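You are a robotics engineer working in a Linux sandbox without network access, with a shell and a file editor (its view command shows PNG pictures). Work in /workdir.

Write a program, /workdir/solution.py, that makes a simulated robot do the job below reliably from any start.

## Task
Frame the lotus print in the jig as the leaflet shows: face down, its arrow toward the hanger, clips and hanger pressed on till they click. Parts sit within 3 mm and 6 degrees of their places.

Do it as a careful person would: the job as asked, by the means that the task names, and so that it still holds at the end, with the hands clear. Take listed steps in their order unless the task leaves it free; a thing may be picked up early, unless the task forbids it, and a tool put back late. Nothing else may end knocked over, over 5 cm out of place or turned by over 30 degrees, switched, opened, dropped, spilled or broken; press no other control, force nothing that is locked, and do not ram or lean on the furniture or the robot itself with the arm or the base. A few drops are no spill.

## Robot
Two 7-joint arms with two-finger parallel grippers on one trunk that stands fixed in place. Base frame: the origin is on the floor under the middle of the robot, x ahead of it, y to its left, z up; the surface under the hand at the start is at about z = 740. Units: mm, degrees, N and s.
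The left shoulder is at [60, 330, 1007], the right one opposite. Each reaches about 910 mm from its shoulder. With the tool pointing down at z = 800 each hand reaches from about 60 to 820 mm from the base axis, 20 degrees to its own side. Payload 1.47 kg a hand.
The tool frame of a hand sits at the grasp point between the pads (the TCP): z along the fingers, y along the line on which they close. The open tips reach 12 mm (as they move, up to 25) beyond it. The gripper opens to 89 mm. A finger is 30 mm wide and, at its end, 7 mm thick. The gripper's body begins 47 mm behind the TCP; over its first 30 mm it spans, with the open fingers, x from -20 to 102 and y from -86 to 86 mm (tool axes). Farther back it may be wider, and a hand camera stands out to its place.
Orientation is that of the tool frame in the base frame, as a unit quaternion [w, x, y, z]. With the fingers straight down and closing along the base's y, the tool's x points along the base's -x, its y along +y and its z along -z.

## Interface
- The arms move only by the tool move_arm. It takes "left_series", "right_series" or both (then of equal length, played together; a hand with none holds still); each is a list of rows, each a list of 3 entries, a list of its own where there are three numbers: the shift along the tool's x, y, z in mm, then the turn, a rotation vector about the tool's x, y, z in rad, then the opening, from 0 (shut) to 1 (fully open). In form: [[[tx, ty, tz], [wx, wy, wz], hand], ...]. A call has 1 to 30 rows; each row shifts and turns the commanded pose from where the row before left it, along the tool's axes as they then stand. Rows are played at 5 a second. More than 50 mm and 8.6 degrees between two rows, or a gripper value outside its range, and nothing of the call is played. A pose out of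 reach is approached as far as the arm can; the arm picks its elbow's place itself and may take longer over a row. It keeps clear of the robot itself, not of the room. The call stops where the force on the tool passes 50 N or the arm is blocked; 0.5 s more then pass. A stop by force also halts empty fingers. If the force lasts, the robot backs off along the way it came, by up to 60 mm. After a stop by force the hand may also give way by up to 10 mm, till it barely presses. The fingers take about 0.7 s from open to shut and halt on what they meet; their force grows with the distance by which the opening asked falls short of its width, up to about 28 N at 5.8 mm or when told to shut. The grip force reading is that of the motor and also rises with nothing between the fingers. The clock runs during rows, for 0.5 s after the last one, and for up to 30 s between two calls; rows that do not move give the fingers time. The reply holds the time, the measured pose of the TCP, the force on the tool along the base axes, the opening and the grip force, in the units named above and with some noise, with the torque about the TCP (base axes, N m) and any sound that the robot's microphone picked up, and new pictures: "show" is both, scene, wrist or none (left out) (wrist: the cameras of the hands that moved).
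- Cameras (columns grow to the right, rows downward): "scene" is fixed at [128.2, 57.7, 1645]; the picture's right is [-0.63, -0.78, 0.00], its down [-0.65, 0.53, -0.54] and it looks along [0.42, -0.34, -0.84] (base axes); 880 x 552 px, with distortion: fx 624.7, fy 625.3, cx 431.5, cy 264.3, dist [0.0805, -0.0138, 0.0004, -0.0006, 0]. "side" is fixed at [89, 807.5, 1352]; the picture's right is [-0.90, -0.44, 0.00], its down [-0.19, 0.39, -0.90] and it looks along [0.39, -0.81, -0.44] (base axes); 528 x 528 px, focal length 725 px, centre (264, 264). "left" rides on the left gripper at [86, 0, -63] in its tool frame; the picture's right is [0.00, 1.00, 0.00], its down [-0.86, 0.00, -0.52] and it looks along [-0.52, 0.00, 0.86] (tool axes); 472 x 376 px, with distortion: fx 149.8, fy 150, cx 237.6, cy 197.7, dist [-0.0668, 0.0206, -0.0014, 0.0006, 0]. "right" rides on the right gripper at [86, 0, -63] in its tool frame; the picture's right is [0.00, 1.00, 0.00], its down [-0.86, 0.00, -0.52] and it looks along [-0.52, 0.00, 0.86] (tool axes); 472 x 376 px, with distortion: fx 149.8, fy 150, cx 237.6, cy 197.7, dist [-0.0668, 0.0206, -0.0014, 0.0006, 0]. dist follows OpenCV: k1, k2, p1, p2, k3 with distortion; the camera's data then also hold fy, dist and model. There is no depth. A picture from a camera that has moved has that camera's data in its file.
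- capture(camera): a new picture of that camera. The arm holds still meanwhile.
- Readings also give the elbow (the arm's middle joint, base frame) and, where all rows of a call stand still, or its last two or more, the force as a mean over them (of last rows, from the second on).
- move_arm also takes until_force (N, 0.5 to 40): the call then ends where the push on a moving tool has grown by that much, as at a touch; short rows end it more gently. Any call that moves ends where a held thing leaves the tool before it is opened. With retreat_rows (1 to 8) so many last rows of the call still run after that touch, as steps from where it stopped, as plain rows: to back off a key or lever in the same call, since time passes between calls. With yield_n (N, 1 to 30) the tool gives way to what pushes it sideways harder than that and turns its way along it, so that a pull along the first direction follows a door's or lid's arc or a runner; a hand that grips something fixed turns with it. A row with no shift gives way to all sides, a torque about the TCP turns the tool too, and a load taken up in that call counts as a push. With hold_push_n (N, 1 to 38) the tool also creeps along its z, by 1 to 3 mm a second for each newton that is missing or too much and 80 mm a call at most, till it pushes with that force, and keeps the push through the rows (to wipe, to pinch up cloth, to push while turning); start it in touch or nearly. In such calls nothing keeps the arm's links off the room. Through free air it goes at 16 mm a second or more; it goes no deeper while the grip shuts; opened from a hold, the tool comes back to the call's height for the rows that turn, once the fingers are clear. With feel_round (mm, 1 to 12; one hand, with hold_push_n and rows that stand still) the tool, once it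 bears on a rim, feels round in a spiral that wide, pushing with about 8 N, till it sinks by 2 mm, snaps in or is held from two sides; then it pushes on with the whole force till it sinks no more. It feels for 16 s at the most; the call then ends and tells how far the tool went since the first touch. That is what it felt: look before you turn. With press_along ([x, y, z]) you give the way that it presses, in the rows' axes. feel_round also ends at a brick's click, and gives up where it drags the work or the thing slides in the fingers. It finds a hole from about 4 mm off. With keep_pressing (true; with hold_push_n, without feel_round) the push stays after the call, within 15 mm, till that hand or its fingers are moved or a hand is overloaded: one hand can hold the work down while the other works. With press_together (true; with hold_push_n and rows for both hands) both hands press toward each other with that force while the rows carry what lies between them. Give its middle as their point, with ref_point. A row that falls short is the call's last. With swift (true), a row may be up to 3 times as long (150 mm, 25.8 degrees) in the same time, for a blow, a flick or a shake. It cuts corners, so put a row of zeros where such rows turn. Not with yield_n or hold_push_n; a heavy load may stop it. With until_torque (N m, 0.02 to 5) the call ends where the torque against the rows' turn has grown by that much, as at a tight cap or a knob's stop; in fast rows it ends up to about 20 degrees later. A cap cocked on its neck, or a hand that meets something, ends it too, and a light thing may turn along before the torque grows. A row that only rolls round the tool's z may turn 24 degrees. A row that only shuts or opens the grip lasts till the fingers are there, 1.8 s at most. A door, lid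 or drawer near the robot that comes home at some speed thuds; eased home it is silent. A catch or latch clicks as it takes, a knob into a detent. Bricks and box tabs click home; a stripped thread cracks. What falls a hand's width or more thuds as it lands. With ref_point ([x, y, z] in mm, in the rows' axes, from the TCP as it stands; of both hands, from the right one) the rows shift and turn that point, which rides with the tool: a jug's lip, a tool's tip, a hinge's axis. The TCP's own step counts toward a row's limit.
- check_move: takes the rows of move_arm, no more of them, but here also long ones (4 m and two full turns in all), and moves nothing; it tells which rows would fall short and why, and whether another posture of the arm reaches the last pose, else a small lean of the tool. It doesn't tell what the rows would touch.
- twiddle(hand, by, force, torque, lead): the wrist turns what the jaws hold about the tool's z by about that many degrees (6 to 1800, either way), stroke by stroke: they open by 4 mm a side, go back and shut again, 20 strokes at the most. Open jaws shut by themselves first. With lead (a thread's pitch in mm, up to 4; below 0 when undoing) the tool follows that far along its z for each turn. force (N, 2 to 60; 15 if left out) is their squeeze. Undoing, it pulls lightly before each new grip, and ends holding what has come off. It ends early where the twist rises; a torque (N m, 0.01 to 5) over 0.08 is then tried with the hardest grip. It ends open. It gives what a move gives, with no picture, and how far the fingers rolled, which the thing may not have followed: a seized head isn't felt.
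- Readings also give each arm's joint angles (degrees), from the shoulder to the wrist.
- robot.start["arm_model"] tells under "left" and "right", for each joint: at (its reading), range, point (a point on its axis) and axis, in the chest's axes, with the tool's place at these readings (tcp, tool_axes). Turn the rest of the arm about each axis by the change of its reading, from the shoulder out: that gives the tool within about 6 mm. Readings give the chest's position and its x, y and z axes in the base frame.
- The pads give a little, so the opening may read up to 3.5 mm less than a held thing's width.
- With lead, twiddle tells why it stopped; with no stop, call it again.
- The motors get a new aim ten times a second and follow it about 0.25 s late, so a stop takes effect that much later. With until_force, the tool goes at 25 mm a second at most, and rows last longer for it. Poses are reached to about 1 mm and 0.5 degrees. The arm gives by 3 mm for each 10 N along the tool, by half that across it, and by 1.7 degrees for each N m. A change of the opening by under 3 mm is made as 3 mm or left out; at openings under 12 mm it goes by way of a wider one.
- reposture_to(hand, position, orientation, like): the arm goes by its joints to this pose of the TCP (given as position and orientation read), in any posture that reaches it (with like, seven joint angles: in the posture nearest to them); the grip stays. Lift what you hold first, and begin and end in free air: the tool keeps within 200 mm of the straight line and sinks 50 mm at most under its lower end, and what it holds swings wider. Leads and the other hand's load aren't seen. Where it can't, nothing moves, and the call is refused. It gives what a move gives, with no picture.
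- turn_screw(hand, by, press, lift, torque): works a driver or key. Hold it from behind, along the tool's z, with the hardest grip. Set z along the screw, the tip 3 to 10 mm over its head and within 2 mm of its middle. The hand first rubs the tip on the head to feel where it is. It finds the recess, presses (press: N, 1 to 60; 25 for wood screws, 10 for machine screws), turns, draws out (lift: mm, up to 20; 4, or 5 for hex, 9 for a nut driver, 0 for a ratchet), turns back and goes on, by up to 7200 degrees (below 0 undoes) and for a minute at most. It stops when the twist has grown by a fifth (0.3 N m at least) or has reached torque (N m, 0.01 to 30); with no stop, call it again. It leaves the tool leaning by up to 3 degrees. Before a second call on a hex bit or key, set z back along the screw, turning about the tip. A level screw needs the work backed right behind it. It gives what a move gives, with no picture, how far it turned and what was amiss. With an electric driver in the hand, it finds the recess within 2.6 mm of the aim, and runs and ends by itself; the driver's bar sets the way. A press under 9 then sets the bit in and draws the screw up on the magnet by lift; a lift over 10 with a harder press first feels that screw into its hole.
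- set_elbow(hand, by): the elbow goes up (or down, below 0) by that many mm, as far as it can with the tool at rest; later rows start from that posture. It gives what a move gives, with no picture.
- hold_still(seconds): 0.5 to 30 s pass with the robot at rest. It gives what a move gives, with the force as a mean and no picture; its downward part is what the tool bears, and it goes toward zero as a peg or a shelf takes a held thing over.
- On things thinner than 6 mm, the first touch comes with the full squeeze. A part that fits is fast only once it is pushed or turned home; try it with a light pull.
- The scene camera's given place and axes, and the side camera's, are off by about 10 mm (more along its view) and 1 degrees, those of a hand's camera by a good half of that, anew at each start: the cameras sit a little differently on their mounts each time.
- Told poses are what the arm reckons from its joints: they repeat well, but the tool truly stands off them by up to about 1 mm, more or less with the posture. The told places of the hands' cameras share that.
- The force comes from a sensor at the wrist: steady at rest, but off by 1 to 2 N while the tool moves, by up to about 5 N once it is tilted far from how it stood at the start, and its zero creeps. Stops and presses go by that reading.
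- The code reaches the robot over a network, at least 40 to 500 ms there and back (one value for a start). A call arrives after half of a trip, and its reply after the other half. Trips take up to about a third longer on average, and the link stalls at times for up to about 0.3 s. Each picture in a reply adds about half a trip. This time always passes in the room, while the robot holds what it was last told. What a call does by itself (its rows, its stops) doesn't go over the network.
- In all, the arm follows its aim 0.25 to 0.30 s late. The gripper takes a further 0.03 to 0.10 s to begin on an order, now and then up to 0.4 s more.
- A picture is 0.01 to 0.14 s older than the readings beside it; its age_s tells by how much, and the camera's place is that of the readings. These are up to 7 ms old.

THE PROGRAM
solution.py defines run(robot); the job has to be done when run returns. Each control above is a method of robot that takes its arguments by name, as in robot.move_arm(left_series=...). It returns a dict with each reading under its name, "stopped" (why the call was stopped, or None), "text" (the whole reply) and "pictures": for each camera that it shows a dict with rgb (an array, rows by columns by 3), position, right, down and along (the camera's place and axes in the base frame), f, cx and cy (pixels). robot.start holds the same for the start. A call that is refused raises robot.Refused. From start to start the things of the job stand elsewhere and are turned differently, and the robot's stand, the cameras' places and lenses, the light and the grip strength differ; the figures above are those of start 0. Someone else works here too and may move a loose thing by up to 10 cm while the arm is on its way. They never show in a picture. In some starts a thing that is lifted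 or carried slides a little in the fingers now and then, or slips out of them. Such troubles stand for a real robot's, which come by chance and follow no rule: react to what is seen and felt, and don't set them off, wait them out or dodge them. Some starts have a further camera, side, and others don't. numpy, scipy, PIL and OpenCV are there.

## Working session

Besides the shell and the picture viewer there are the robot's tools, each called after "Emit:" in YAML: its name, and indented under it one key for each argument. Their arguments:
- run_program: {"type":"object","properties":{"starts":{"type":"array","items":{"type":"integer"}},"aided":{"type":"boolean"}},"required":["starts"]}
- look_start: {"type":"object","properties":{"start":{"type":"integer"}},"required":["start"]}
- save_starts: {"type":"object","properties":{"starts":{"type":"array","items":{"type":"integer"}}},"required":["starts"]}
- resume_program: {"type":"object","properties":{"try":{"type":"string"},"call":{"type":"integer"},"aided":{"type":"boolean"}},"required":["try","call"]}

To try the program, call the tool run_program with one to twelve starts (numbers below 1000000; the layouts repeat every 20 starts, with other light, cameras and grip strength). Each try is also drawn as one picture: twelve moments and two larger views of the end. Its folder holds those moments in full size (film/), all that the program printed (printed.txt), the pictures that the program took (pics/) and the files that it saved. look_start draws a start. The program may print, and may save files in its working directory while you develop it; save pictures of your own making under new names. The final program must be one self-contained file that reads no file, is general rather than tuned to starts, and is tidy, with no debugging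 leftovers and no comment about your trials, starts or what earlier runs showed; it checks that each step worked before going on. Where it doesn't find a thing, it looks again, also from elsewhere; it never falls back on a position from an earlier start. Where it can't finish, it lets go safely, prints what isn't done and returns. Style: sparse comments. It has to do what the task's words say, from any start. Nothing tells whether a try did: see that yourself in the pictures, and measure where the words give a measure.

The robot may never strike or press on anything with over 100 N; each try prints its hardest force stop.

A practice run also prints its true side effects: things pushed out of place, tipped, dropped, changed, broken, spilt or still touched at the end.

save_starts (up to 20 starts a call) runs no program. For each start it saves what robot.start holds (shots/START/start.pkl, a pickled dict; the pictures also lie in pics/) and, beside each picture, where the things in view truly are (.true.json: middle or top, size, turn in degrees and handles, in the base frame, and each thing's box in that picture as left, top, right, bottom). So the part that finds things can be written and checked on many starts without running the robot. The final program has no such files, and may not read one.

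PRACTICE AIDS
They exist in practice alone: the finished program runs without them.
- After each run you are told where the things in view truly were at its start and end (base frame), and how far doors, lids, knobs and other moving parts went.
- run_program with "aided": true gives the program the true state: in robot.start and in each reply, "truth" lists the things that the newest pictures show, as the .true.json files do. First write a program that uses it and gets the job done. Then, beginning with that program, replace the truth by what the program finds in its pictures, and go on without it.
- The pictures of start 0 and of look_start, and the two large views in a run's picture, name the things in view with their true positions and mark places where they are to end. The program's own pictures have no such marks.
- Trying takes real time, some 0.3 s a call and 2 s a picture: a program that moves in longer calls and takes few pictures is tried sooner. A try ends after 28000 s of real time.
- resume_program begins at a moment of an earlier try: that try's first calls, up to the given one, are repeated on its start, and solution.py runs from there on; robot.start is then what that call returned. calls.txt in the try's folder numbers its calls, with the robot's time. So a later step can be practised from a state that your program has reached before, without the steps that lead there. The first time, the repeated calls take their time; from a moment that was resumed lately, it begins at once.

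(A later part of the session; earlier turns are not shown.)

```bash
cd /workdir && cat src/p7_steps.py
```

```text
class Job(Bench):
    """The steps of the leaflet."""

    def shove(self, start, end):
        """Lowers the shut fingers beside a thing and pushes it along."""
        arm = self.arm
        arm.travel(shift(z=20) @ start, self.relief(), 0)
        arm.failed.append(start)
        arm.reach(shift(z=-1) @ start, force=1.5, step=1.2)
        above = shift(z=arm.pose[2, 3] - start[2, 3] + 0.4)
        if above[2, 3] < 2.5:
            arm.reach(above @ start, above @ end, force=4, step=2)
        log('shoved', P(start), above[2, 3], (arm.pose - end)[:3, 3], arm.force)  #dbg
        arm.move(shift(*2 * unit((start - end)[:3, 3])) @ arm.pose, settle=0)
        arm.rise(30, 10)

    def free_bar(self, bar, seat):
        """Pushes a bar, or one beside it, so that there is room to grip it."""
        options, ground = [], self.ground(*self.loose)
        for pushed in [other for other in self.bars() if other in self.loose and apart(other.middle, bar.middle) < 130]:
            before = pushed.T
            for start, end, pushed.T in list(bar_pushes(pushed, self.relief(pushed), ground)):
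                grip = self.arm.is_new(start) and next(self.arm.untried(bar_grips(bar, self.jig @ seat, self.relief(bar))), None)
                if grip:
                    cost = apart(start[:3, 3], end[:3, 3]) + abs(inv(grip.in_hand)[0, 3]) + 6 * (BAR_WIDTH + 11 - grip.opening)
                    options.append((cost, start, end, pushed, pushed.T))
            pushed.T = before
        log('free bar', len(options), [round(o[0]) for o in options])  #dbg
        if not options:
            raise Lost(bar, "lies where it cannot be gripped")
        _, start, end, pushed, after = min(options, key=lambda item: item[0])
        self.shove(start, end)
        pushed.T = after
        self.find_fallen_bar(pushed)

    def pick_bar(self, kind, seat):
        """Takes the nearest bar of a kind that can be gripped, after a last look from just above it."""
        for _ in range(3):
            bars = sorted((bar for bar in self.loose if bar.kind == kind), key=lambda bar: apart(bar.middle, self.jig[:3, 3]))
            pairs = ((bar, grip) for bar in bars for grip in self.arm.untried(bar_grips(bar, self.jig @ seat, self.relief(bar))))
            bar, grip = next(pairs, (bars[0], None))
            if grip:
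                break
            self.free_bar(bar, seat)
        else:
            raise Lost(bar, "lies where it cannot be gripped")
        view = self.arm.travel(shift(z=28) @ grip.tool, self.relief(), grip.opening, look=True)
        T, share, _ = fit_pose([view], [bar.body], bar.T, [5, 5, 0.3, 0.3, 0.1, 3], self.scene(bar), radii=(7, 5, 3, 2, 1.5), spacing=3)
        log('bar again', (inv(bar.T) @ T)[:3, 3], rotvec_of(inv(bar.T) @ T), share)  #dbg
        if share < 0.45:
            raise Lost(bar)
        bar.T = T
        self.arm.take(bar, grip._replace(tool=bar.T @ inv(grip.in_hand)))
        return bar

    def hover(self, place):
        """Goes to the pose place(), which hangs on where the jig is, and gives a picture that shows the jig there."""
        for _ in range(3):
            view = self.arm.travel(place(), self.relief(), look=True)
            if self.sight_jig(view):
                return view
            self.find_jig()
        raise Trouble("the jig cannot be made out")

    def sight_held(self, view, sigma, **options):
        """Refits the held thing in the hand; sigma is how far it may have slid and turned there, in tool axes."""
        held = self.arm.held
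        pads = shift(z=tip_reach(held.grip) - 5)

        def in_hand(x):
            return nudge(pads, x) @ inv(pads) @ held.in_hand

        x, share, tried = fit([view], lambda x, view: [(held.body, view.seen(view.tool @ in_hand(x)))], sigma, self.scene(held), **options)
        log('in hand', held.kind, x, share, tried)  #dbg
        if share[0] > 0.35:
            held.in_hand = in_hand(x)
        return share[0] > 0.35

    def lower_bar(self, seat):
        """Lowers the held bar wide of its neighbours, draws it in over the blocks and lays it down."""
        arm, bar = self.arm, self.arm.held

        def at(along, inward, z):
            return self.jig @ seat @ shift(along, inward, z) @ inv(bar.in_hand)

        self.sight_held(self.hover(lambda: at(0, -1.5, 24)), [3, 0.7, 0.3, 0.1, 0.1, 0.7], radii=(6, 4, 3, 2, 1.5, 1.2), tinted=False)
        for along, inward in (0, 0.2), (0, 1), (1, 0.8), (-1, 0.8), (0, 2), (2, 1.2), (-2, 1.2), (0, -1):
            arm.move(at(along, -1.5, 19), 10)
            arm.touch(at(along, -1.5, 10.5), at(along, inward, 10.5), at(along, inward, -3), force=2.5, step=2)
            log('bar down', (inv(self.jig @ seat) @ arm.pose @ bar.in_hand)[:3, 3], arm.force, arm.reply['right_moment'])  #dbg
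            if arm.pose[2, 3] < at(0, 0, 3)[2, 3]:
                return arm.release(7)
        raise Trouble(f"the {bar.kind} does not go down into the jig")

    def seat_bar(self, name):
        kind, seat = BAR_SEATS[name]
        for _ in range(3):
            bar = self.arm.held or self.pick_bar(kind, seat)
            self.lower_bar(seat)
            view = self.see(apply(bar.T, (0, 30, 0)), yaw_of(self.jig @ seat) + 90, 170, 0, 0)
            self.sight_jig(view)
            bar.T, share, _ = fit_pose([view], [bar.body], self.jig @ seat, [1, 2, 0.3, 0.2, 0.2, 1], self.scene(bar), tinted=False)
            miss = abs(apply(inv(self.jig @ seat) @ bar.T, bar.body.corners) - bar.body.corners)[:, 1].max()
            log('bar seated', name, (inv(self.jig @ seat) @ bar.T)[:3, 3], rotvec_of(inv(self.jig @ seat) @ bar.T), share, miss)  #dbg
            if share < 0.55:
                raise Lost(bar)
            if miss < 2.5:
                self.loose.remove(bar)
                self.seated[name] = bar, inv(self.jig) @ bar.T
                return
        raise Trouble(f"the {name} does not sit right")

    def grip_sheet(self, name, along=0.0):
        """Takes a sheet in the rack by its top edge."""
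        arm, sheet = self.arm, Thing(name, SHEETS[name], None)
        G = hand((along, 0, SHEET_HEIGHT - 13 + tip_reach(THICK[name])), 180)
        self.sight_rack([arm.travel(shift(z=45) @ sheet_pose(self.rack, name, self.standing[name]) @ G, self.relief(), 44, look=True)])
        sheet.T = sheet_pose(self.rack, name, self.standing[name])
        arm.move(shift(z=18) @ sheet.T @ G)
        arm.take(sheet, Grip(sheet.T @ G, inv(G), THICK[name], 44))
        return sheet

    def draw_sheet(self, name, goal, along, lift):
        """Takes a sheet in the rack and draws it along between its rails."""
        arm, start = self.arm, self.standing[name]
        sheet = self.grip_sheet(name, along)
        before = arm.pose
        try:
            arm.reach(shift(z=lift) @ before, shift(*self.rack[:3, 0] * (goal - start) + lift * Z) @ before, force=4, step=5)
        finally:
            self.standing[name] = start + (arm.pose - before)[:3, 3] @ self.rack[:3, 0]
        log('slid', name, goal, self.standing[name], arm.force)  #dbg
        return sheet

    def slide_sheet(self, name, goal, lean=0):
        """Moves a sheet along its rails, and leaves it leaning a little to one side."""
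        arm = self.arm
        sheet = self.draw_sheet(name, goal, np.clip(10 - SHEET_X - (self.standing[name] + goal) / 2, -65, 65), 1.5)
        arm.move(shift(*self.rack[:3, 1] * 4 * lean - 1.5 * Z) @ arm.pose @ turn(X * 2 * lean), settle=0)
        arm.release(44 - sheet.grip)
        arm.rise(25, 12)

    def slides_for(self, points, margin):
        """Where to slide the sheets that stand in the way of some points (rack axes), and at what cost."""
        litter = np.concatenate([apply(inv(self.rack) @ part.T, WIRES[part.kind]) for part in self.loose if part.kind in PARTS])
        cost, slides = 0, {}
        for name, now in self.standing.items():
            near = points[(abs(points[:, 1] - SLOTS[name]) < margin) & (points[:, 2] < SHEET_HEIGHT + 8), 0] - SHEET_X
            back, forward = near.max(initial=-np.inf) + SHEET_HALF + 0.7 * margin, near.min(initial=np.inf) - SHEET_HALF - 0.7 * margin
            if forward < now < back:
                track = litter[abs(litter[:, 1] - SLOTS[name]) < 4, 0] - SHEET_X
                goals = [min(back + 15, self.room[name])] * int(back < self.room[name]) + [max(forward - 8, -FORWARD)] * int(forward > -FORWARD)
                price, slides[name] = min([(1 + abs(goal) / 100 + 2 * (abs(track - goal) < SHEET_HALF + 2).any(), goal) for goal in goals], default=(np.inf, now))
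                cost += price
        return cost, slides

    def pinch_plans(self, part):
        """Yields (cost, slides, None) for the grips of a part that the sheets can be cleared for."""
        tried = set()
        for grip in self.arm.untried(part_grips(part, self.relief(part, False), self.rack[:3, 0], lambda in_hand: False)):
            if grip.tool[:3, :3].round(2).tobytes() not in tried:
                tried.add(grip.tool[:3, :3].round(2).tobytes())
                points = np.r_[finger_points(grip.opening), housing_points(grip.opening)]
                cost, slides = self.slides_for(apply(inv(self.rack) @ grip.tool, np.r_[points, points - 15 * Z, points - 30 * Z]), 13)
                yield cost + len(tried) / 10, slides, None

    def rake_plans(self, part):
        """Yields (cost, slides, stroke) for drawing a part along its lane with one of the open fingers."""
        corners, relief = apply(inv(self.rack) @ part.T, part.body.corners), self.relief(part, False)
        x, y, _ = corners.mean(0)
        lane = np.clip(60 * round(y / 60), -120, 120)
        for (way, goal), yaw, aside, width in itertools.product(((-1, -50), (1, 90)), (90, 270), (0, 1, -1, 2, -2), (WIDE, 70, 50)):
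            start = way * ((way * corners[:, 0]).min() - 3 + width / 2)
            T = hand((start, lane + aside, 4.5 + tip_reach(width)), yaw)
            if way * (goal - x) > 10 and relief.gap(self.rack @ T, finger_points(width), 2) > 2 and strain(self.rack @ T) < 1:
                end = shift(goal - x + 3 * way) @ T
                cost, slides = self.slides_for(np.concatenate([apply(U, housing_points(width)) for U in (T, end)]), 6.5)
                wide = relief.gap(self.rack @ T, finger_points(width), 3) > 2
                yield cost + 2 + way / 2 + abs(aside) / 10 - wide, slides, (T, end, width)

    def make_room(self, part):
        """Slides sheets along their rails, and a part along its lane, so that the hand can get at it; tells whether there was a way."""
        cost, slides, stroke = min([*self.pinch_plans(part), *self.rake_plans(part)], key=lambda plan: plan[0], default=(np.inf, {}, None))
        log('make room', apply(inv(self.rack), part.middle), cost, slides, stroke and (P(stroke[0]), P(stroke[1]), stroke[2]))  #dbg
        if cost == np.inf:
            return False
        for name, goal in slides.items():
            self.slide_sheet(name, goal, np.sign(SLOTS[name] - apply(inv(self.rack), part.middle)[1]))
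        if stroke:
            self.rake(part, *stroke)
        return True

    def rake(self, part, start, end, width):
        arm = self.arm
        self.sight_rack([arm.travel(self.rack @ shift(z=140) @ start, self.relief(), width, look=True)])
        arm.reach(self.rack @ shift(z=26) @ start, step=5)
        arm.reach(self.rack @ start, force=2.5, step=2)
        above = (inv(self.rack) @ arm.pose - start)[2, 3]
        if above < 3:
            arm.reach(self.rack @ shift(z=2 * above) @ end, force=4, step=5)
            part.T = shift(*(arm.pose - self.rack @ start)[:2, 3]) @ part.T
        log('raked', above, (inv(self.rack) @ arm.pose - end)[:3, 3], arm.force)  #dbg
        arm.rise(135, 15, settle=0)

    def set_down(self):
        """Lays the held small part on the empty board, as near to upright as the wrist can tip it."""
        arm, part = self.arm, self.arm.held
        relief, options = self.relief(), []
        pitch, _ = tipping(part.kind, part.in_hand)
        points = np.r_[arm.load(), finger_points(part.grip), finger_points(part.grip + 10)]
        for x, y, yaw in itertools.product((-70, -20, 30), (-50, 0), range(0, 360, 20)):
            spot, T = apply(self.board, (x, y, 0)), hand((0, 0, 0), yaw, pitch)
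            T = shift(*(spot - apply(T, part.in_hand[:3, 3]))[:2], spot[2] - apply(T, points)[:, 2].min()) @ T
            crowd = sum(apart(thing.middle, spot) < 45 for thing in self.loose if thing is not part)
            if relief.gap(T, housing_points(part.grip + 10), 8) > 3:
                options.append((crowd + max(strain(T), strain(shift(z=40) @ T)) + apart(spot, SHOULDER) / 1000 + abs(wrist_turn(T)) / 900, T))
        if not options:
            raise Trouble(f"there is no room to lay the {part.kind} down")
        T = min(options, key=lambda item: item[0])[1]
        arm.travel(shift(z=14) @ T, relief, settle=0)
        arm.reach(shift(z=-4) @ T, force=1.5, step=2)
        log('set down', part.kind, pitch, _, arm.pose[2, 3] - T[2, 3], arm.force)  #dbg
        arm.release(12)
        arm.rise(25, 8)
        self.loose.remove(part)
        self.loose.insert(0, part)

    def seat_poses(self, part, in_hand, seat, relief):
        """The easy tool poses, best first, that have a held part at its seat."""
        poses = [self.jig @ seat @ turn(Z * flip) @ inv(in_hand) for flip in ((0, 180) if part.kind == "key" else (0,))]
        return sorted((T for T in poses if strain(T) < 0.8 and relief.gap(T, housing_points(26), 4) > 0), key=strain)

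    def choose(self, kind, grips):
        """A loose part of a kind that can be gripped, or else a part that is in the way of one."""
        for look in None, self.find_parts, lambda: self.look_round(self.jig[:3, 3], kind), lambda: self.look_round(self.board[:3, 3], kind):
            if look:
                look()
            wanted = [part for part in self.loose if part.kind == kind]
            beside = [part for part in self.loose if part.kind in PARTS and part.kind != kind and any(apart(part.middle, other.middle) < 45 for other in wanted)]
            for parts in wanted, beside:
                for part in parts:
                    if next(grips(part), None):
                        return part
                for part in parts if self.standing else ():
                    self.inspect(part)
                    if next(grips(part), None) or self.make_room(part):
                        return part
            if wanted and look:
                raise Trouble(f"no {kind} can be reached")
        raise Trouble(f"no {kind} is to be found")

    def fetch(self, kind, seat):
        """Gets a part into the hand so that it can go to its seat, setting it upright on the board first if need be."""
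        arm = self.arm

        def grips(part):
            relief = self.relief(part)
            return arm.untried(part_grips(part, relief, self.rack[:3, 0], lambda in_hand: part.kind == kind and self.seat_poses(part, in_hand, seat, relief)))
< truncated lines 261-388 >
...e if part.kind == kind and np.linalg.norm((part.T - self.jig @ seat)[:3, 3]) < 3.5), None)
        if part is None or arm.held:
            part, seen = self.start_part(kind, seat)
        if kind != "key" and not arm.clicked:
            self.align(part, seen)
        height = self.feel_height(apply(seen, (0, 0, HALF_HEIGHT[kind])), above=14)
        log('height', name, height)  #dbg
        if height < 3.5 if kind != "key" else height > 1:
            before = arm.pose[2, 3]
            arm.push(20 if kind == "key" else 34)
            height += arm.pose[2, 3] - before
        arm.rise(25, 12, settle=0)
        if height > 1.8 and not arm.clicked or height < -4:
            raise Lost(part, "has not gone home")
        self.loose.remove(part)
        self.seated[name] = part, seen
        if kind != "key" and not arm.clicked:
            self.doubts.append(f"the {name} has not clicked")

    def pick_sheet(self, name):
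        """Takes a sheet out of the rack, low and leaning toward the jig, round the front of those in between."""
        arm, between = self.arm, [other for other in self.standing if SLOTS[other] > SLOTS[name]]
        flip = self.sight_print() if name == "print" else np.eye(4)
        for other in between:
            if self.standing[other] < self.room[other] - 8:
                self.slide_sheet(other, self.room[other])
        goal = min([-10] + [self.standing[other] - 2 * SHEET_HALF - 14 for other in between])
        sheet = self.draw_sheet(name, goal if goal > -FORWARD else -10, -22, 15)
        slid = self.standing.pop(name)
        grip, sheet.in_hand = inv(sheet.in_hand), sheet.in_hand @ flip
        way = [sheet_pose(self.rack, name, slid) @ shift(0, y, z) @ turn(X * -lean) @ grip for y, z, lean in ((0, 26, 5), (10, 32, LEAN))]
        if between and slid > goal + 8:
            arm.rise(30, 8)
            return
        arm.play(line(arm.pose, way[0], 8) + line(*way, 15))
        if between:
            arm.move(shift(*self.rack[:3, 1] * (SLOTS["mount"] + 10 - SLOTS[name])) @ way[1], 35, 0)

    def sight_print(self):
        """How the print in the rack is turned from face toward the jig and arrow away from the robot."""
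        T = sheet_pose(self.rack, "print", self.standing["print"])
        for side in -100, 70, -140:
            views = [self.see(apply(T, (0, side, 0)), 180, 220, 50, 10)]
            for flip, lean in itertools.product(SHEET_FLIPS, (0, 4, -4)):
                if shows_arrow(views, T @ turn(X * lean) @ flip):
                    return flip
        raise Trouble("the print's arrow is not to be seen")

    def landing(self, name, in_hand):
        """The jig's axes, turned so that a sheet's held edge ends toward y; the sheet's half sizes and its tool pose from its foot's corner."""
        tool = lying(name) @ inv(in_hand)
        quarters = round((bearing(-tool[:3, 2]) - 90) / 90)
        size = np.roll([SHEET_HALF, SHEET_HEIGHT / 2], quarters)
        return turn(Z * 90 * quarters), size, inv(turn(Z * 90 * quarters) @ shift(*-size, THICK[name] / 2) @ turn(X * -90)) @ tool

    def lower_sheet(self, level):
        """Stands the held sheet aslant in the rebate, one corner first, and lets it down on one finger."""
        arm, sheet = self.arm, self.arm.held
        turned, size, grip = self.landing(sheet.kind, sheet.in_hand)
        (wall_x, wall_y), upright = size + 1, np.cos(np.radians(LEAN))
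        dip = np.degrees(np.arcsin(21 / (2 * size[0] - 12) / upright))

        def standing(x, y, z, dip):
            return self.jig @ turned @ shift(x, y, z) @ turn(X * -LEAN) @ turn(Y * -dip) @ grip

        def corner():
            return inv(self.jig @ turned) @ arm.pose @ inv(grip)

        # The first sheet's corner comes down inside the lip, on the jig's floor.
        inset, sunk = (13, LIP) if level == LIP else (10, 0)
        x, y = inset - wall_x, inset - wall_y
        self.hover(lambda: standing(x, y, BAR_HEIGHT + 16, dip))
        arm.move(standing(x, y, level + 11, dip), 8, 0)
        arm.touch(standing(x, y, level - sunk - 8, dip), force=1.5, step=1)
        floor = corner()[2, 3] + sunk
        log('sheet corner', sheet.kind, corner()[:3, 3] - (x, y, level - sunk), arm.force, arm.reply['right_moment'])  #dbg
        arm.move(standing(x, y, floor + 2, dip))
        found = arm.touch(standing(-wall_x - 9, y, floor + 2, dip), force=1.5, step=0.8)
        log('sheet wall', found, corner()[:3, 3] - (-wall_x, y, level), arm.force, arm.reply['right_moment'])  #dbg
        x = corner()[0, 3] + 1.2 - (BAR_HEIGHT - level - 2) / upright * np.tan(np.radians(dip))
        arm.play([standing(x, y, floor + 1.5, angle) for angle in np.linspace(dip, 3.5, 4)[1:]])
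        found = arm.play([standing(x, y, floor + 1.5, angle) for angle in np.arange(3, -6, -0.45)], until_force=1.2)
        dip = np.degrees(np.arcsin(corner()[2, 0] / upright)) + 0.6
        log('sheet level', found, dip, corner()[:3, 3] - (-wall_x, y, level), arm.force, arm.reply['right_moment'])  #dbg
        arm.move(standing(x, y, floor + 1.5, dip))
        found = arm.touch(standing(x, -wall_y - 6, floor + 1, dip), force=1.5, step=0.8)
        log('sheet foot', found, corner()[:3, 3] - (-wall_x, -wall_y, level), arm.force, arm.reply['right_moment'])  #dbg
        arm.held = None
        for width in 14, 26, 40:
            arm.jaws(width)
        frame, radius = self.jig @ turned, 2 * size[1] - 15
        tip = min(apply(inv(frame) @ arm.pose, [(0, side * 20, tip_reach(40)) for side in (1, -1)]), key=lambda point: point[2])
        angles = np.linspace(np.arctan2(tip[2] - level, tip[1] + wall_y), np.arcsin((BAR_HEIGHT + 6.5 - level) / radius), 9)[1:]
        way = [(tip[0], radius * np.cos(a) - wall_y, level + radius * np.sin(a)) for a in angles]
        way += [(tip[0], y, way[-1][2]) for y in np.linspace(way[-1][1], wall_y + 12, 9)[1:]]
        poses = [shift(*frame[:3, :3] @ (point - tip)) @ arm.pose for point in way]
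        lifts = np.maximum(1.5 - self.relief().gap(poses, finger_points(40), 5), 0)
        arm.play([shift(z=lift) @ T for lift, T in zip(lifts, poses)], 1)
        arm.rise(30)
        self.seated[sheet.kind] = sheet, shift(z=level) @ lying(sheet.kind)

    def sheet_grip(self, sheet, relief):
        """A way to take a fallen sheet from which it can be laid, or None."""

        def can_lay(in_hand):
            turned, size, grip = self.landing(sheet.kind, in_hand)
            return strain(self.jig @ turned @ shift(*-size, BAR_HEIGHT) @ turn(X * -LEAN) @ grip) < 1

        return next((pair for pair in sheet_grips(sheet, relief, can_lay) if self.arm.is_new(pair[0].tool)), None)

    def scoop_sheet(self, sheet, grip, risen):
        """Puts one finger under a fallen sheet's edge, lifts that till the sheet lies along the pads, and shuts them."""
        arm = self.arm
        arm.travel(grip.tool @ shift(z=-30), self.relief(), grip.opening)
        arm.failed.append(grip.tool)
        if not arm.reach(grip.tool, force=2.5, step=2) and np.linalg.norm((arm.pose - grip.tool)[:3, 3]) > 3:
            raise Lost(sheet, "has something in its way")
        arm.jaws(0)
        log('scoop shut', arm.width, arm.force, arm.reply['right_moment'])  #dbg
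        arm.move(risen, 6, 2)
        log('scooped', arm.width, arm.force, arm.reply['right_moment'])  #dbg
        if not grip.width / 3 < arm.width < grip.width + 2:
            arm.jaws(grip.opening)
            raise Lost(sheet, "was missed by the fingers")
        arm.failed.pop()
        self.loose.remove(sheet)
        arm.held, sheet.grip, sheet.in_hand = sheet, grip.width, grip.in_hand
        arm.rise(30, 10)

    def sheet_pushes(self, sheet, relief):
        """Yields pushes, best first, that bring a fallen sheet into the rebate, or else an edge of it over a gap."""
        ground, foot, options = self.ground(), grid(shift(), (-88, 89), (-63, 64), 3.5).reshape(-1, 3), []
        level = sheet.T @ inv(lying(sheet.kind))
        level = level @ turn(X * 180 * (level[2, 2] < 0))
        off = inv(self.jig) @ sheet.T @ inv(lying(sheet.kind))
        for E, half in SHEET_EDGES:
            way = unit(-(sheet.T @ E)[:3, 2] * (1, 1, 0))
            if abs(off[:2, 3]).max() < 40 and abs(yaw_of(off)) < 15 and off[2, 2] > 0:
                excess = (self.jig[:3, 3] - sheet.middle) @ way + half * abs(off[1, 0])
                options += [(-excess / 100, E, half, excess + 3)] * int(excess > 0.3)
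            before = ground.resting(level, foot)
            for distance in range(4, 90, 4):
                T = ground.resting(shift(*way * distance) @ level, foot)
                if T[2, 3] > before[2, 3] + 1.8 or self.is_in_way(T, foot):
                    break
                moved, before = Thing(sheet.kind, sheet.body, T @ inv(level) @ sheet.T), T
                if distance % 12 == 0 and self.sheet_grip(moved, relief):
                    options.append((distance, E, half, distance + 3))
                    break
        for _, E, half, distance in sorted(options, key=lambda item: item[0]):
            push = edge_push(sheet, E, half, distance, relief)
            if push and self.arm.is_new(push[0], 2):
                yield push

    def is_in_way(self, T, points):
        """Whether a standing sheet is in the way of some points."""
        return any(SHEET_ROOM.distance(sheet_pose(self.rack, name, slid), apply(T, points) + 3 * Z).min() < 0 for name, slid in self.standing.items())

    def regain_sheet(self, sheet, level):
        """Gets a fallen sheet back into the hand, unless it can be pushed into the rebate."""
        seat = shift(z=level) @ lying(sheet.kind)
        for _ in range(6):
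            if sheet not in self.loose:
                return
            off = apply(inv(self.jig) @ sheet.T, sheet.body.corners) - apply(seat, sheet.body.corners)
            if abs(off).max() < 4.5 and off[:, 2].max() < 3.5:
                self.loose.remove(sheet)
                self.seated[sheet.kind] = sheet, seat
                return
            relief = self.relief(sheet)
            grip = self.sheet_grip(sheet, relief)
            log('fallen sheet', off.mean(0), grip and (P(grip[0].tool), P(grip[1]), inv(grip[0].in_hand)[:3, 3]))  #dbg
            if grip:
                return self.scoop_sheet(sheet, *grip)
            push = next(self.sheet_pushes(sheet, relief), None)
            if push is None:
                break
            self.shove(*push)
            sheet.T = shift(*(self.arm.pose - push[0])[:2, 3] * 0.8) @ sheet.T
            self.find_sheet(sheet)
        raise Lost(sheet, "cannot be taken up again")

    def lay_sheet(self, name):
        level = LIP + sum(THICK[layer] for layer in LAYERS[:LAYERS.index(name)])
        for sheet in [thing for thing in self.loose if thing.kind == name]:
            self.regain_sheet(sheet, level)
        if name in self.standing:
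            self.pick_sheet(name)
        if self.arm.held:
            self.lower_sheet(level)
        sheet, seat = self.seated[name]
        view = self.see(self.jig[:3, 3], 180, 200, 0, 0, 0)
        self.sight_jig(view)
        sheet.T, top = self.jig @ seat, level + THICK[name]
        there = sheet_evidence([view], name, np.array([sheet.T]), 4, ())[0]
        heights = [self.feel_height((end * (REBATE_X - 24), end * (REBATE_Y - 11), top), above=BAR_HEIGHT + 14 - top) for end in (1, -1)]
        log('sheet heights', name, np.array(heights), there, name == "print" and shows_arrow([view], sheet.T))  #dbg
        if max(heights) > 2.5 or there < 0.4 or name == "print" and not shows_arrow([view], sheet.T):
            del self.seated[name]
            raise Lost(sheet, "does not lie flat in the rebate")

    def recover(self, trouble):
        if not self.arm.held:
            self.arm.move(self.arm.pose @ shift(z=-35), 15)
        if isinstance(trouble, Lost):
            thing = trouble.thing
            if thing.kind in PARTS:
                self.loose.remove(thing)
                self.look_round(thing.middle, thing.kind)
            elif thing.kind in SHEETS:
                self.find_sheet(thing)
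            else:
                self.find_fallen_bar(thing)

    def attempt(self, step, *arguments):
        """Does a step, with a few more tries after a trouble; tells whether it is done."""
        trouble = None
        for _ in range(5):
            try:
                if trouble:
                    self.recover(trouble)
                step(*arguments)
                return True
            except Trouble as error:
                trouble = error
                print(*arguments, error)
                log(traceback.format_exc())  #dbg
        return False

    def survey(self):
        self.arm.park_left()
        self.calibrate()
        self.find_rack()
        self.find_bars()
        self.find_parts()

    def assemble(self):
        """Does the steps in the leaflet's order, as far as they can be done."""
        keys = [name for name, (kind, _) in PART_SEATS.items() if kind == "key"]
        steps = [(self.seat_bar, name) for name in BAR_SEATS] + [(self.seat_part, name) for name in keys]
        steps += [(self.lay_sheet, name) for name in LAYERS] + [(self.find_parts,)] + [(self.seat_part, name) for name in PART_SEATS]
        for step, *name in steps:
            if name and name[0] in self.seated:
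                continue
            ckpt(self, name[0] if name else "parts")  #dbg
            if not self.attempt(step, *name):
                self.let_go()
                if step != self.seat_part:
                    return

    def let_go(self):
        """Lays whatever the hand holds on the board."""
        arm = self.arm
        if arm.held:
            relief, over = self.relief(), shift(*self.board[:2, 3] - apply(arm.pose, arm.load().mean(0))[:2]) @ arm.pose
            poses = [shift(x, y) @ over for x in (0, -50) for y in range(-120, 121, 15)]
            T = min((shift(z=12 - relief.hand_gap(T, arm.width + 30, 4, arm.load())) @ T for T in poses), key=lambda T: T[2, 3] + 20 * strain(T))
            arm.travel(T, relief)
            arm.reach(shift(z=-25) @ T)
            arm.release(30)
            arm.move(arm.pose @ shift(z=-40), 10)

    def undone(self):
        return [f"the {name} is not in place" for name in (*BAR_SEATS, *LAYERS, *PART_SEATS) if name not in self.seated] + self.doubts


def run(robot):
    job = Job(robot)
    if RESUME: restore(job, RESUME)  #dbg
    try:
        if RESUME: job.survey = lambda: 0  #dbg
        if job.attempt(job.survey):
            job.assemble()
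    except Exception as error:
        print("Stopped:", error)
        log(traceback.format_exc())  #dbg
    for last in job.let_go, lambda: job.arm.rise(max(1000 - job.arm.pose[2, 3], 0), 20):
        try:
            last()
        except Trouble as error:
            print(error)
    print("Not done: " + "; ".join(job.undone()) if job.undone() else "The print is framed.")
    job.arm.look(); log('real', time.time() - D.t0, job.undone())  #dbg
```

```bash
cd /workdir && sed -n 1,215p src/p4_find.py
```

```text
def ramp(value, low, high):
    return np.clip((value - low) / (high - low), 0, 1)


def top_view(views, colour_test, points, scene=(), unseen=0.0):
    return pooled([view.sample(colour_test(*chroma(view.image)), points, scene) for view in views], unseen)


def rough_mount(views):
    """Shift of the camera on its mount, from where the dark open fingers stand in the pictures."""
    lightest = np.log(np.max([view.rgb.max(2) for view in views], 0) + 10.0).astype(np.float32)
    view, T = views[0], inv(MOUNT)
    points, uv, normals = view.outline(view.pads, T, [(view.knuckles, T)], 6)
    across = np.arange(-20, 21, 1.6)
    shifts = np.array(list(itertools.product(across, across, np.arange(-32, 33, 1.6))))
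    uv = view.pixels(apply(T, points) - shifts[:, None]).astype(np.float32)
    outer, inner = (cv2.remap(lightest, *(uv + s * normals.astype(np.float32)).transpose(2, 0, 1), cv2.INTER_LINEAR,
                              borderMode=cv2.BORDER_REPLICATE) for s in (2.5, -2.5))
    return shifts[np.minimum(outer - inner, 0.6).mean(1).argmax()]


def rough_jig(views, scene=()):
    """Finds the jig by the strips of green floor between its blocks."""
    points = grid(shift(z=TABLE + JIG_FLOOR * 0.7), (220, 860), (-620, 140), 2.5)
    a = pooled([view.sample(chroma(view.image)[0], points, scene) for view in views], np.nan)
    layer = np.nan_to_num(ramp(np.nanpercentile(a, 27) - a, 0.06, 0.15), nan=0.4)
    quarter = np.array([(136.9, 53.5), (118.9, 53.5), (118.9, 93.5), (78.9, 93.5), (78.9, 111.5)])
    half = np.r_[quarter, quarter[::-1] * (-1, 1)]
    outline, frame = np.r_[half, -half], rect(-LONG, LONG, -SHORT, SHORT)
    best = match_outline(layer, points, outline, range(-45, 46, 3), 12, frame)[0][1]
    score, T = match_outline(layer, points, outline, yaw_of(best) + np.arange(-2, 2.1), 12, frame)[0]
    log('rough jig', P(T), score)  #dbg
    return T @ shift(z=JIG_FLOOR * 0.3) if score > 0.45 else None


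def nearby(T, reach):
    """A pose, then others round it, as starts for a fit."""
    return [T] + [T @ shift(*(reach * np.array(d))) for d in ((1, 1), (-1, -1), (1, -1), (-1, 1), (2, 0), (-2, 0), (0, 2), (0, -2))]


def fit_camera_and_jig(views):
    """Finds the camera's mount, its colour gain and the jig together; returns the jig, or None."""
    lens, offset = views[0].lens, rough_mount([view for view in views if view.width > WIDE - 4])
    lens["told"][:3, 3] = np.mean([(inv(view.reading) @ view.told)[:3, 3] for view in views], 0)
    lens["mount"] = MOUNT @ shift(*offset)
    rough = rough_jig(views)

    def model(x, view):
        C = inv(nudge(MOUNT, x))
        T = C @ inv(view.tool) @ nudge(jig, x[6:])
        return [(JIG_BASE, T), (JIG_BLOCKS, T), (view.pads, C), (view.knuckles, C)]

    for jig in nearby(rough, 2.5) if rough is not None else ():
        x = np.r_[offset, np.zeros(9)]
        for radii, spacing in ((6, 5, 4), 8), ((3, 2, 1.5, 1.2), 4):
            x, share, _ = fit(views, model, [8, 8, 12, 1, 1, 1, 5, 5, 3, 0.02, 0.02, 2], (), radii, spacing, x, passive=1)
        log('calibrate', x, share)  #dbg
        if min(share[0], share[2]) > 0.75:
            lens["mount"], jig = nudge(MOUNT, x), nudge(jig, x[6:])
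            table = grid(jig @ shift(z=-JIG_FLOOR), (150, 185), (-110, 110), 4)
            colour = np.nanmedian([view.sample(view.rgb, table) for view in views], axis=(0, 1, 2))
            lens["gain"] = (np.array([130, 150, 153]) / colour).astype(np.float32)
            return jig
    return None


def fit_jig(views, jig, scene, radii):
    return fit_pose(views, [JIG_BASE, JIG_BLOCKS], jig, [4, 4, 0.01, 0.01, 0.01, 2], scene, radii=radii, spacing=4)


def is_bar(a, b, light):
    return ramp(a, 0.08, 0.18) * ramp(a - b, -0.16, -0.06)


def bar_outline(half):
    return np.array([(-half, 0), (half, 0), (half - 31, 31), (31 - half, 31)]) - (0, 15)


def fit_bar(views, body, T, scene=(), radii=(5, 3, 2, 1.5, 1.2)):
    return fit_pose(views, [body], T, [5, 5, 1, 1, 0.3, 3], scene, radii=radii, spacing=3)


def find_bars(views, jig, halves):
    """The loose bars beside the jig, as (half length, pose), of those that are wanted."""
    points = grid(shift(*jig[:2, 3], jig[2, 3] - JIG_FLOOR + BOARD_HEIGHT + 10), (-290, 330), (40, 620), 2)
    layer = top_view(views, is_bar, points)
    layer[JIG_BASE.distance(jig @ shift(z=-6), points * (1, 1, 0) + Z * (jig[2, 3] - 12)) < 4] = 0
    found, halves = [], list(halves)
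    for _ in range(len(halves) + 2):
        if not halves:
            break
        best = match_outline(layer, points, bar_outline(SHORT), range(-40, 41, 4))[0][1]
        band = (abs(apply(inv(best), points)[..., :2]) < (170, 26)).all(-1)
        tries = []
        for half in set(halves):
            guess = match_outline(layer * band, points, bar_outline(half), yaw_of(best) + np.arange(-3, 3.1))[0][1]
            for flip in 0, 180:
                T, share, _ = fit_bar(views, BARS[half], guess @ flat(0, 0, -10, flip) @ shift(y=-15), [(BARS[h], U) for h, U in found])
                tries.append((share, half, T))
        share, half, T = max(tries, key=lambda item: item[0] + 0.06 * (item[1] == LONG))
        layer[(abs(apply(inv(T), points)[..., :2] - (0, 16)) < (half + 8, 21)).all(-1)] = 0
        log('bar', half, P(T), np.round([t[0] for t in tries], 2))  #dbg
        if share > 0.75:
            found.append((half, T))
            halves.remove(half)
    return found


def bar_foot(body):
    half = body.corners[:, 0].max()
    points = grid(shift(), (2 - half, half), (1, 34), 4).reshape(-1, 3)
    return points[abs(points[:, 0]) + points[:, 1] < half]


def refit_bar(views, body, T, scene, tilts=True):
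    """Fits a bar; gives how well its edges and its colour agree with the pictures, and its pose."""
    sigma = np.array([6, 6, 5, 10, 3, 3] if tilts else [6, 6, 0.2, 0.2, 0.1, 3])
    T = fit_pose(views, [body], T, sigma, scene, radii=(7, 5, 3, 2), spacing=4)[0]
    T, share, tried = fit_pose(views, [body], T, sigma / 3, scene, radii=(2, 1.5, 1.2), spacing=3, tinted=False)
    half = body.corners[:, 0].max()
    middle = grid(T @ shift(z=BAR_HEIGHT / 2), (28 - half, half - 27), (8, 21), 6)
    colour = top_view(views, is_bar, middle, scene, 0.5).mean()
    clash = min(other.distance(U, middle).min() for other, U in scene) < -1
    return share * min(colour + 0.3, 1) * (tried > 40) * (not clash), T


def settle_bar(views, body, T, ground, scene):
    """Like refit_bar, but takes the bar to rest on the ground unless the pictures speak against that."""
    score, T = refit_bar(views, body, T, scene)
    sight = apply(T, (0, 14, 8)) - np.mean([view.camera[:3, 3] for view in views], 0)
    rest = ground.resting(T, bar_foot(body))
    rest = ground.resting(shift(*sight / sight[2] * (rest[2, 3] - T[2, 3])) @ T, bar_foot(body))
    return max((score - 0.12, T), refit_bar(views, body, rest, scene, False), key=lambda item: item[0])


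def find_fallen_bar(views, bar, ground, scene):
    """Pose of a bar that may have come down anyhow near its last place, or None."""
    half, tries = bar.body.corners[:, 0].max(), []
    for level in 16, 30:
        points = grid(shift(*bar.middle[:2], TABLE + level), (-240, 240), (-240, 240), 2)
        layer = top_view(views, is_bar, points, [(body, shift(z=level - 14) @ T) for body, T in scene if body in BARS.values()], 0.25)
        rough = match_outline(layer, points, bar_outline(half), range(0, 360, 3))[0][1]
        for flip, aside in itertools.product((0, 180), (0, 7, -7)):
            tries.append(refit_bar(views, bar.body, ground.resting(rough @ turn(Z * flip) @ shift(y=aside - 15), bar_foot(bar.body)), scene))
    score, T = settle_bar(views, bar.body, max(tries, key=lambda item: item[0])[1], ground, scene)
    log('fallen bar', P(T), score, np.round([t[0] for t in tries], 2))  #dbg
    return T if score > 0.55 else None


def pin_contrast(views, T):
    """How much the middle of a short bar stands out from its grain."""
    points = grid(T @ shift(0, PIN_INSET, BAR_HEIGHT + 3.5), (-14, 14.5), (-2.5, 3), 1)
    contrast = []
    for view in views:
        patch = view.sample(view.image, points)
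        contrast.append(np.linalg.norm(patch - np.median(patch, 0), axis=2)[11:18].max())
    return np.nansum(contrast) / max(np.isfinite(contrast).sum(), 1)


def find_pin(view, foot, scene):
    """Where a brass pin stands near a point on a bar, or None."""
    points = grid(shift(*foot + 2.2 * Z), (-8, 8.1), (-8, 8.1), 0.25)
    patch = view.sample(view.image, points, scene)
    if np.isnan(patch).mean() > 0.5:
        return None
    yellow = np.nan_to_num(patch / np.nanmedian(patch, (0, 1)) @ (0.5, 0.5, -1)).astype(np.float32)
    layer = (cv2.GaussianBlur(yellow, (0, 0), 6) - cv2.GaussianBlur(yellow, (0, 0), 14))[8:-8, 8:-8]
    points = points[8:-8, 8:-8] - 2.2 * Z
    near = np.linalg.norm(points - points[np.unravel_index(layer.argmax(), layer.shape)], axis=-1) < 3
    log('pin', layer.max())  #dbg
    return np.average(points[near], 0, np.maximum(layer - 0.8 * layer.max(), 0)[near]) if layer.max() > 0.08 else None


def find_pocket(view, T, scene):
    """Pose of a key's pocket that is about at T, or None."""
    fits = [fit_pose([view], [POCKET], start, [1.5, 1.5, 0.05, 0.01, 0.01, 0.5], scene, radii=(2.5, 2, 1.5, 1.2), spacing=1.5) for start in nearby(T, 1.2)]
    T, share, tried = max(fits, key=lambda item: item[1])
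    log('pocket', share, tried)  #dbg
    return T if share > 0.55 and tried > 15 else None


def likeliest_spot(centre, dabs, bottom):
    """Where a hole near a centre is most likely hit, given earlier dabs (x, y, height); under bottom they were hits."""
    spots = grid(shift(), (-6, 6), (-4, 4), 0.1)[..., :2]
    belief = sum(weight * np.exp(-0.5 * (((spots - centre) / spread) ** 2).sum(-1)) for weight, spread in ((17, (0.6, 0.5)), (1, (1.8, 1.1))))
    for x, y, z in dabs:
        off = np.linalg.norm(spots - (x, y), axis=-1)
        hit, near = 0.9 * ramp(-off, -0.7, -0.3), ramp(-off, -1.1, -0.7)
        dipped = ramp(np.percentile(np.array(dabs)[:, 2], 70) - z, 0.2, 0.45)
        belief *= hit + 0.002 if z < bottom else (1 - hit) * (dipped * (0.25 + near) + (1 - dipped) * (1 - 0.5 * near))
    return spots[np.unravel_index(cv2.GaussianBlur(belief, (0, 0), 3.5).argmax(), belief.shape)]


def sheet_pose(rack, name, slid=0.0):
    return rack @ shift(SHEET_X + slid, SLOTS[name])


def fit_rack(views, rack, sheets, scene=(), radii=(7, 5, 3, 2, 1.5, 1.2)):
    """Refits the rack; sheets tells how far each sheet in it has been slid along its rails."""
    opaque = [name for name in sheets if name != "pane"]

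    def model(x, view):
        T = view.seen(nudge(rack, x))
        return [(PLATE, T)] + [(SHEETS[name], sheet_pose(T, name, sheets[name] + slid) @ turn(X * lean))
                               for name, (slid, lean) in zip(opaque, x[6:].reshape(-1, 2))]

    x, share, tried = fit(views, model, [6, 6, 0.01, 0.01, 0.01, 3] + [0.5, 1.5] * len(opaque), scene, radii, 4)
    return nudge(rack, x), share @ tried / max(tried.sum(), 1), tried.sum()


def room_behind(views, rack, name, scene):
    """How far a sheet can slide back over table that is seen to be bare."""
    points = grid(rack @ shift(0, SLOTS[name], -PLATE_HEIGHT), (176, 262), (-10, 11), 2)
```

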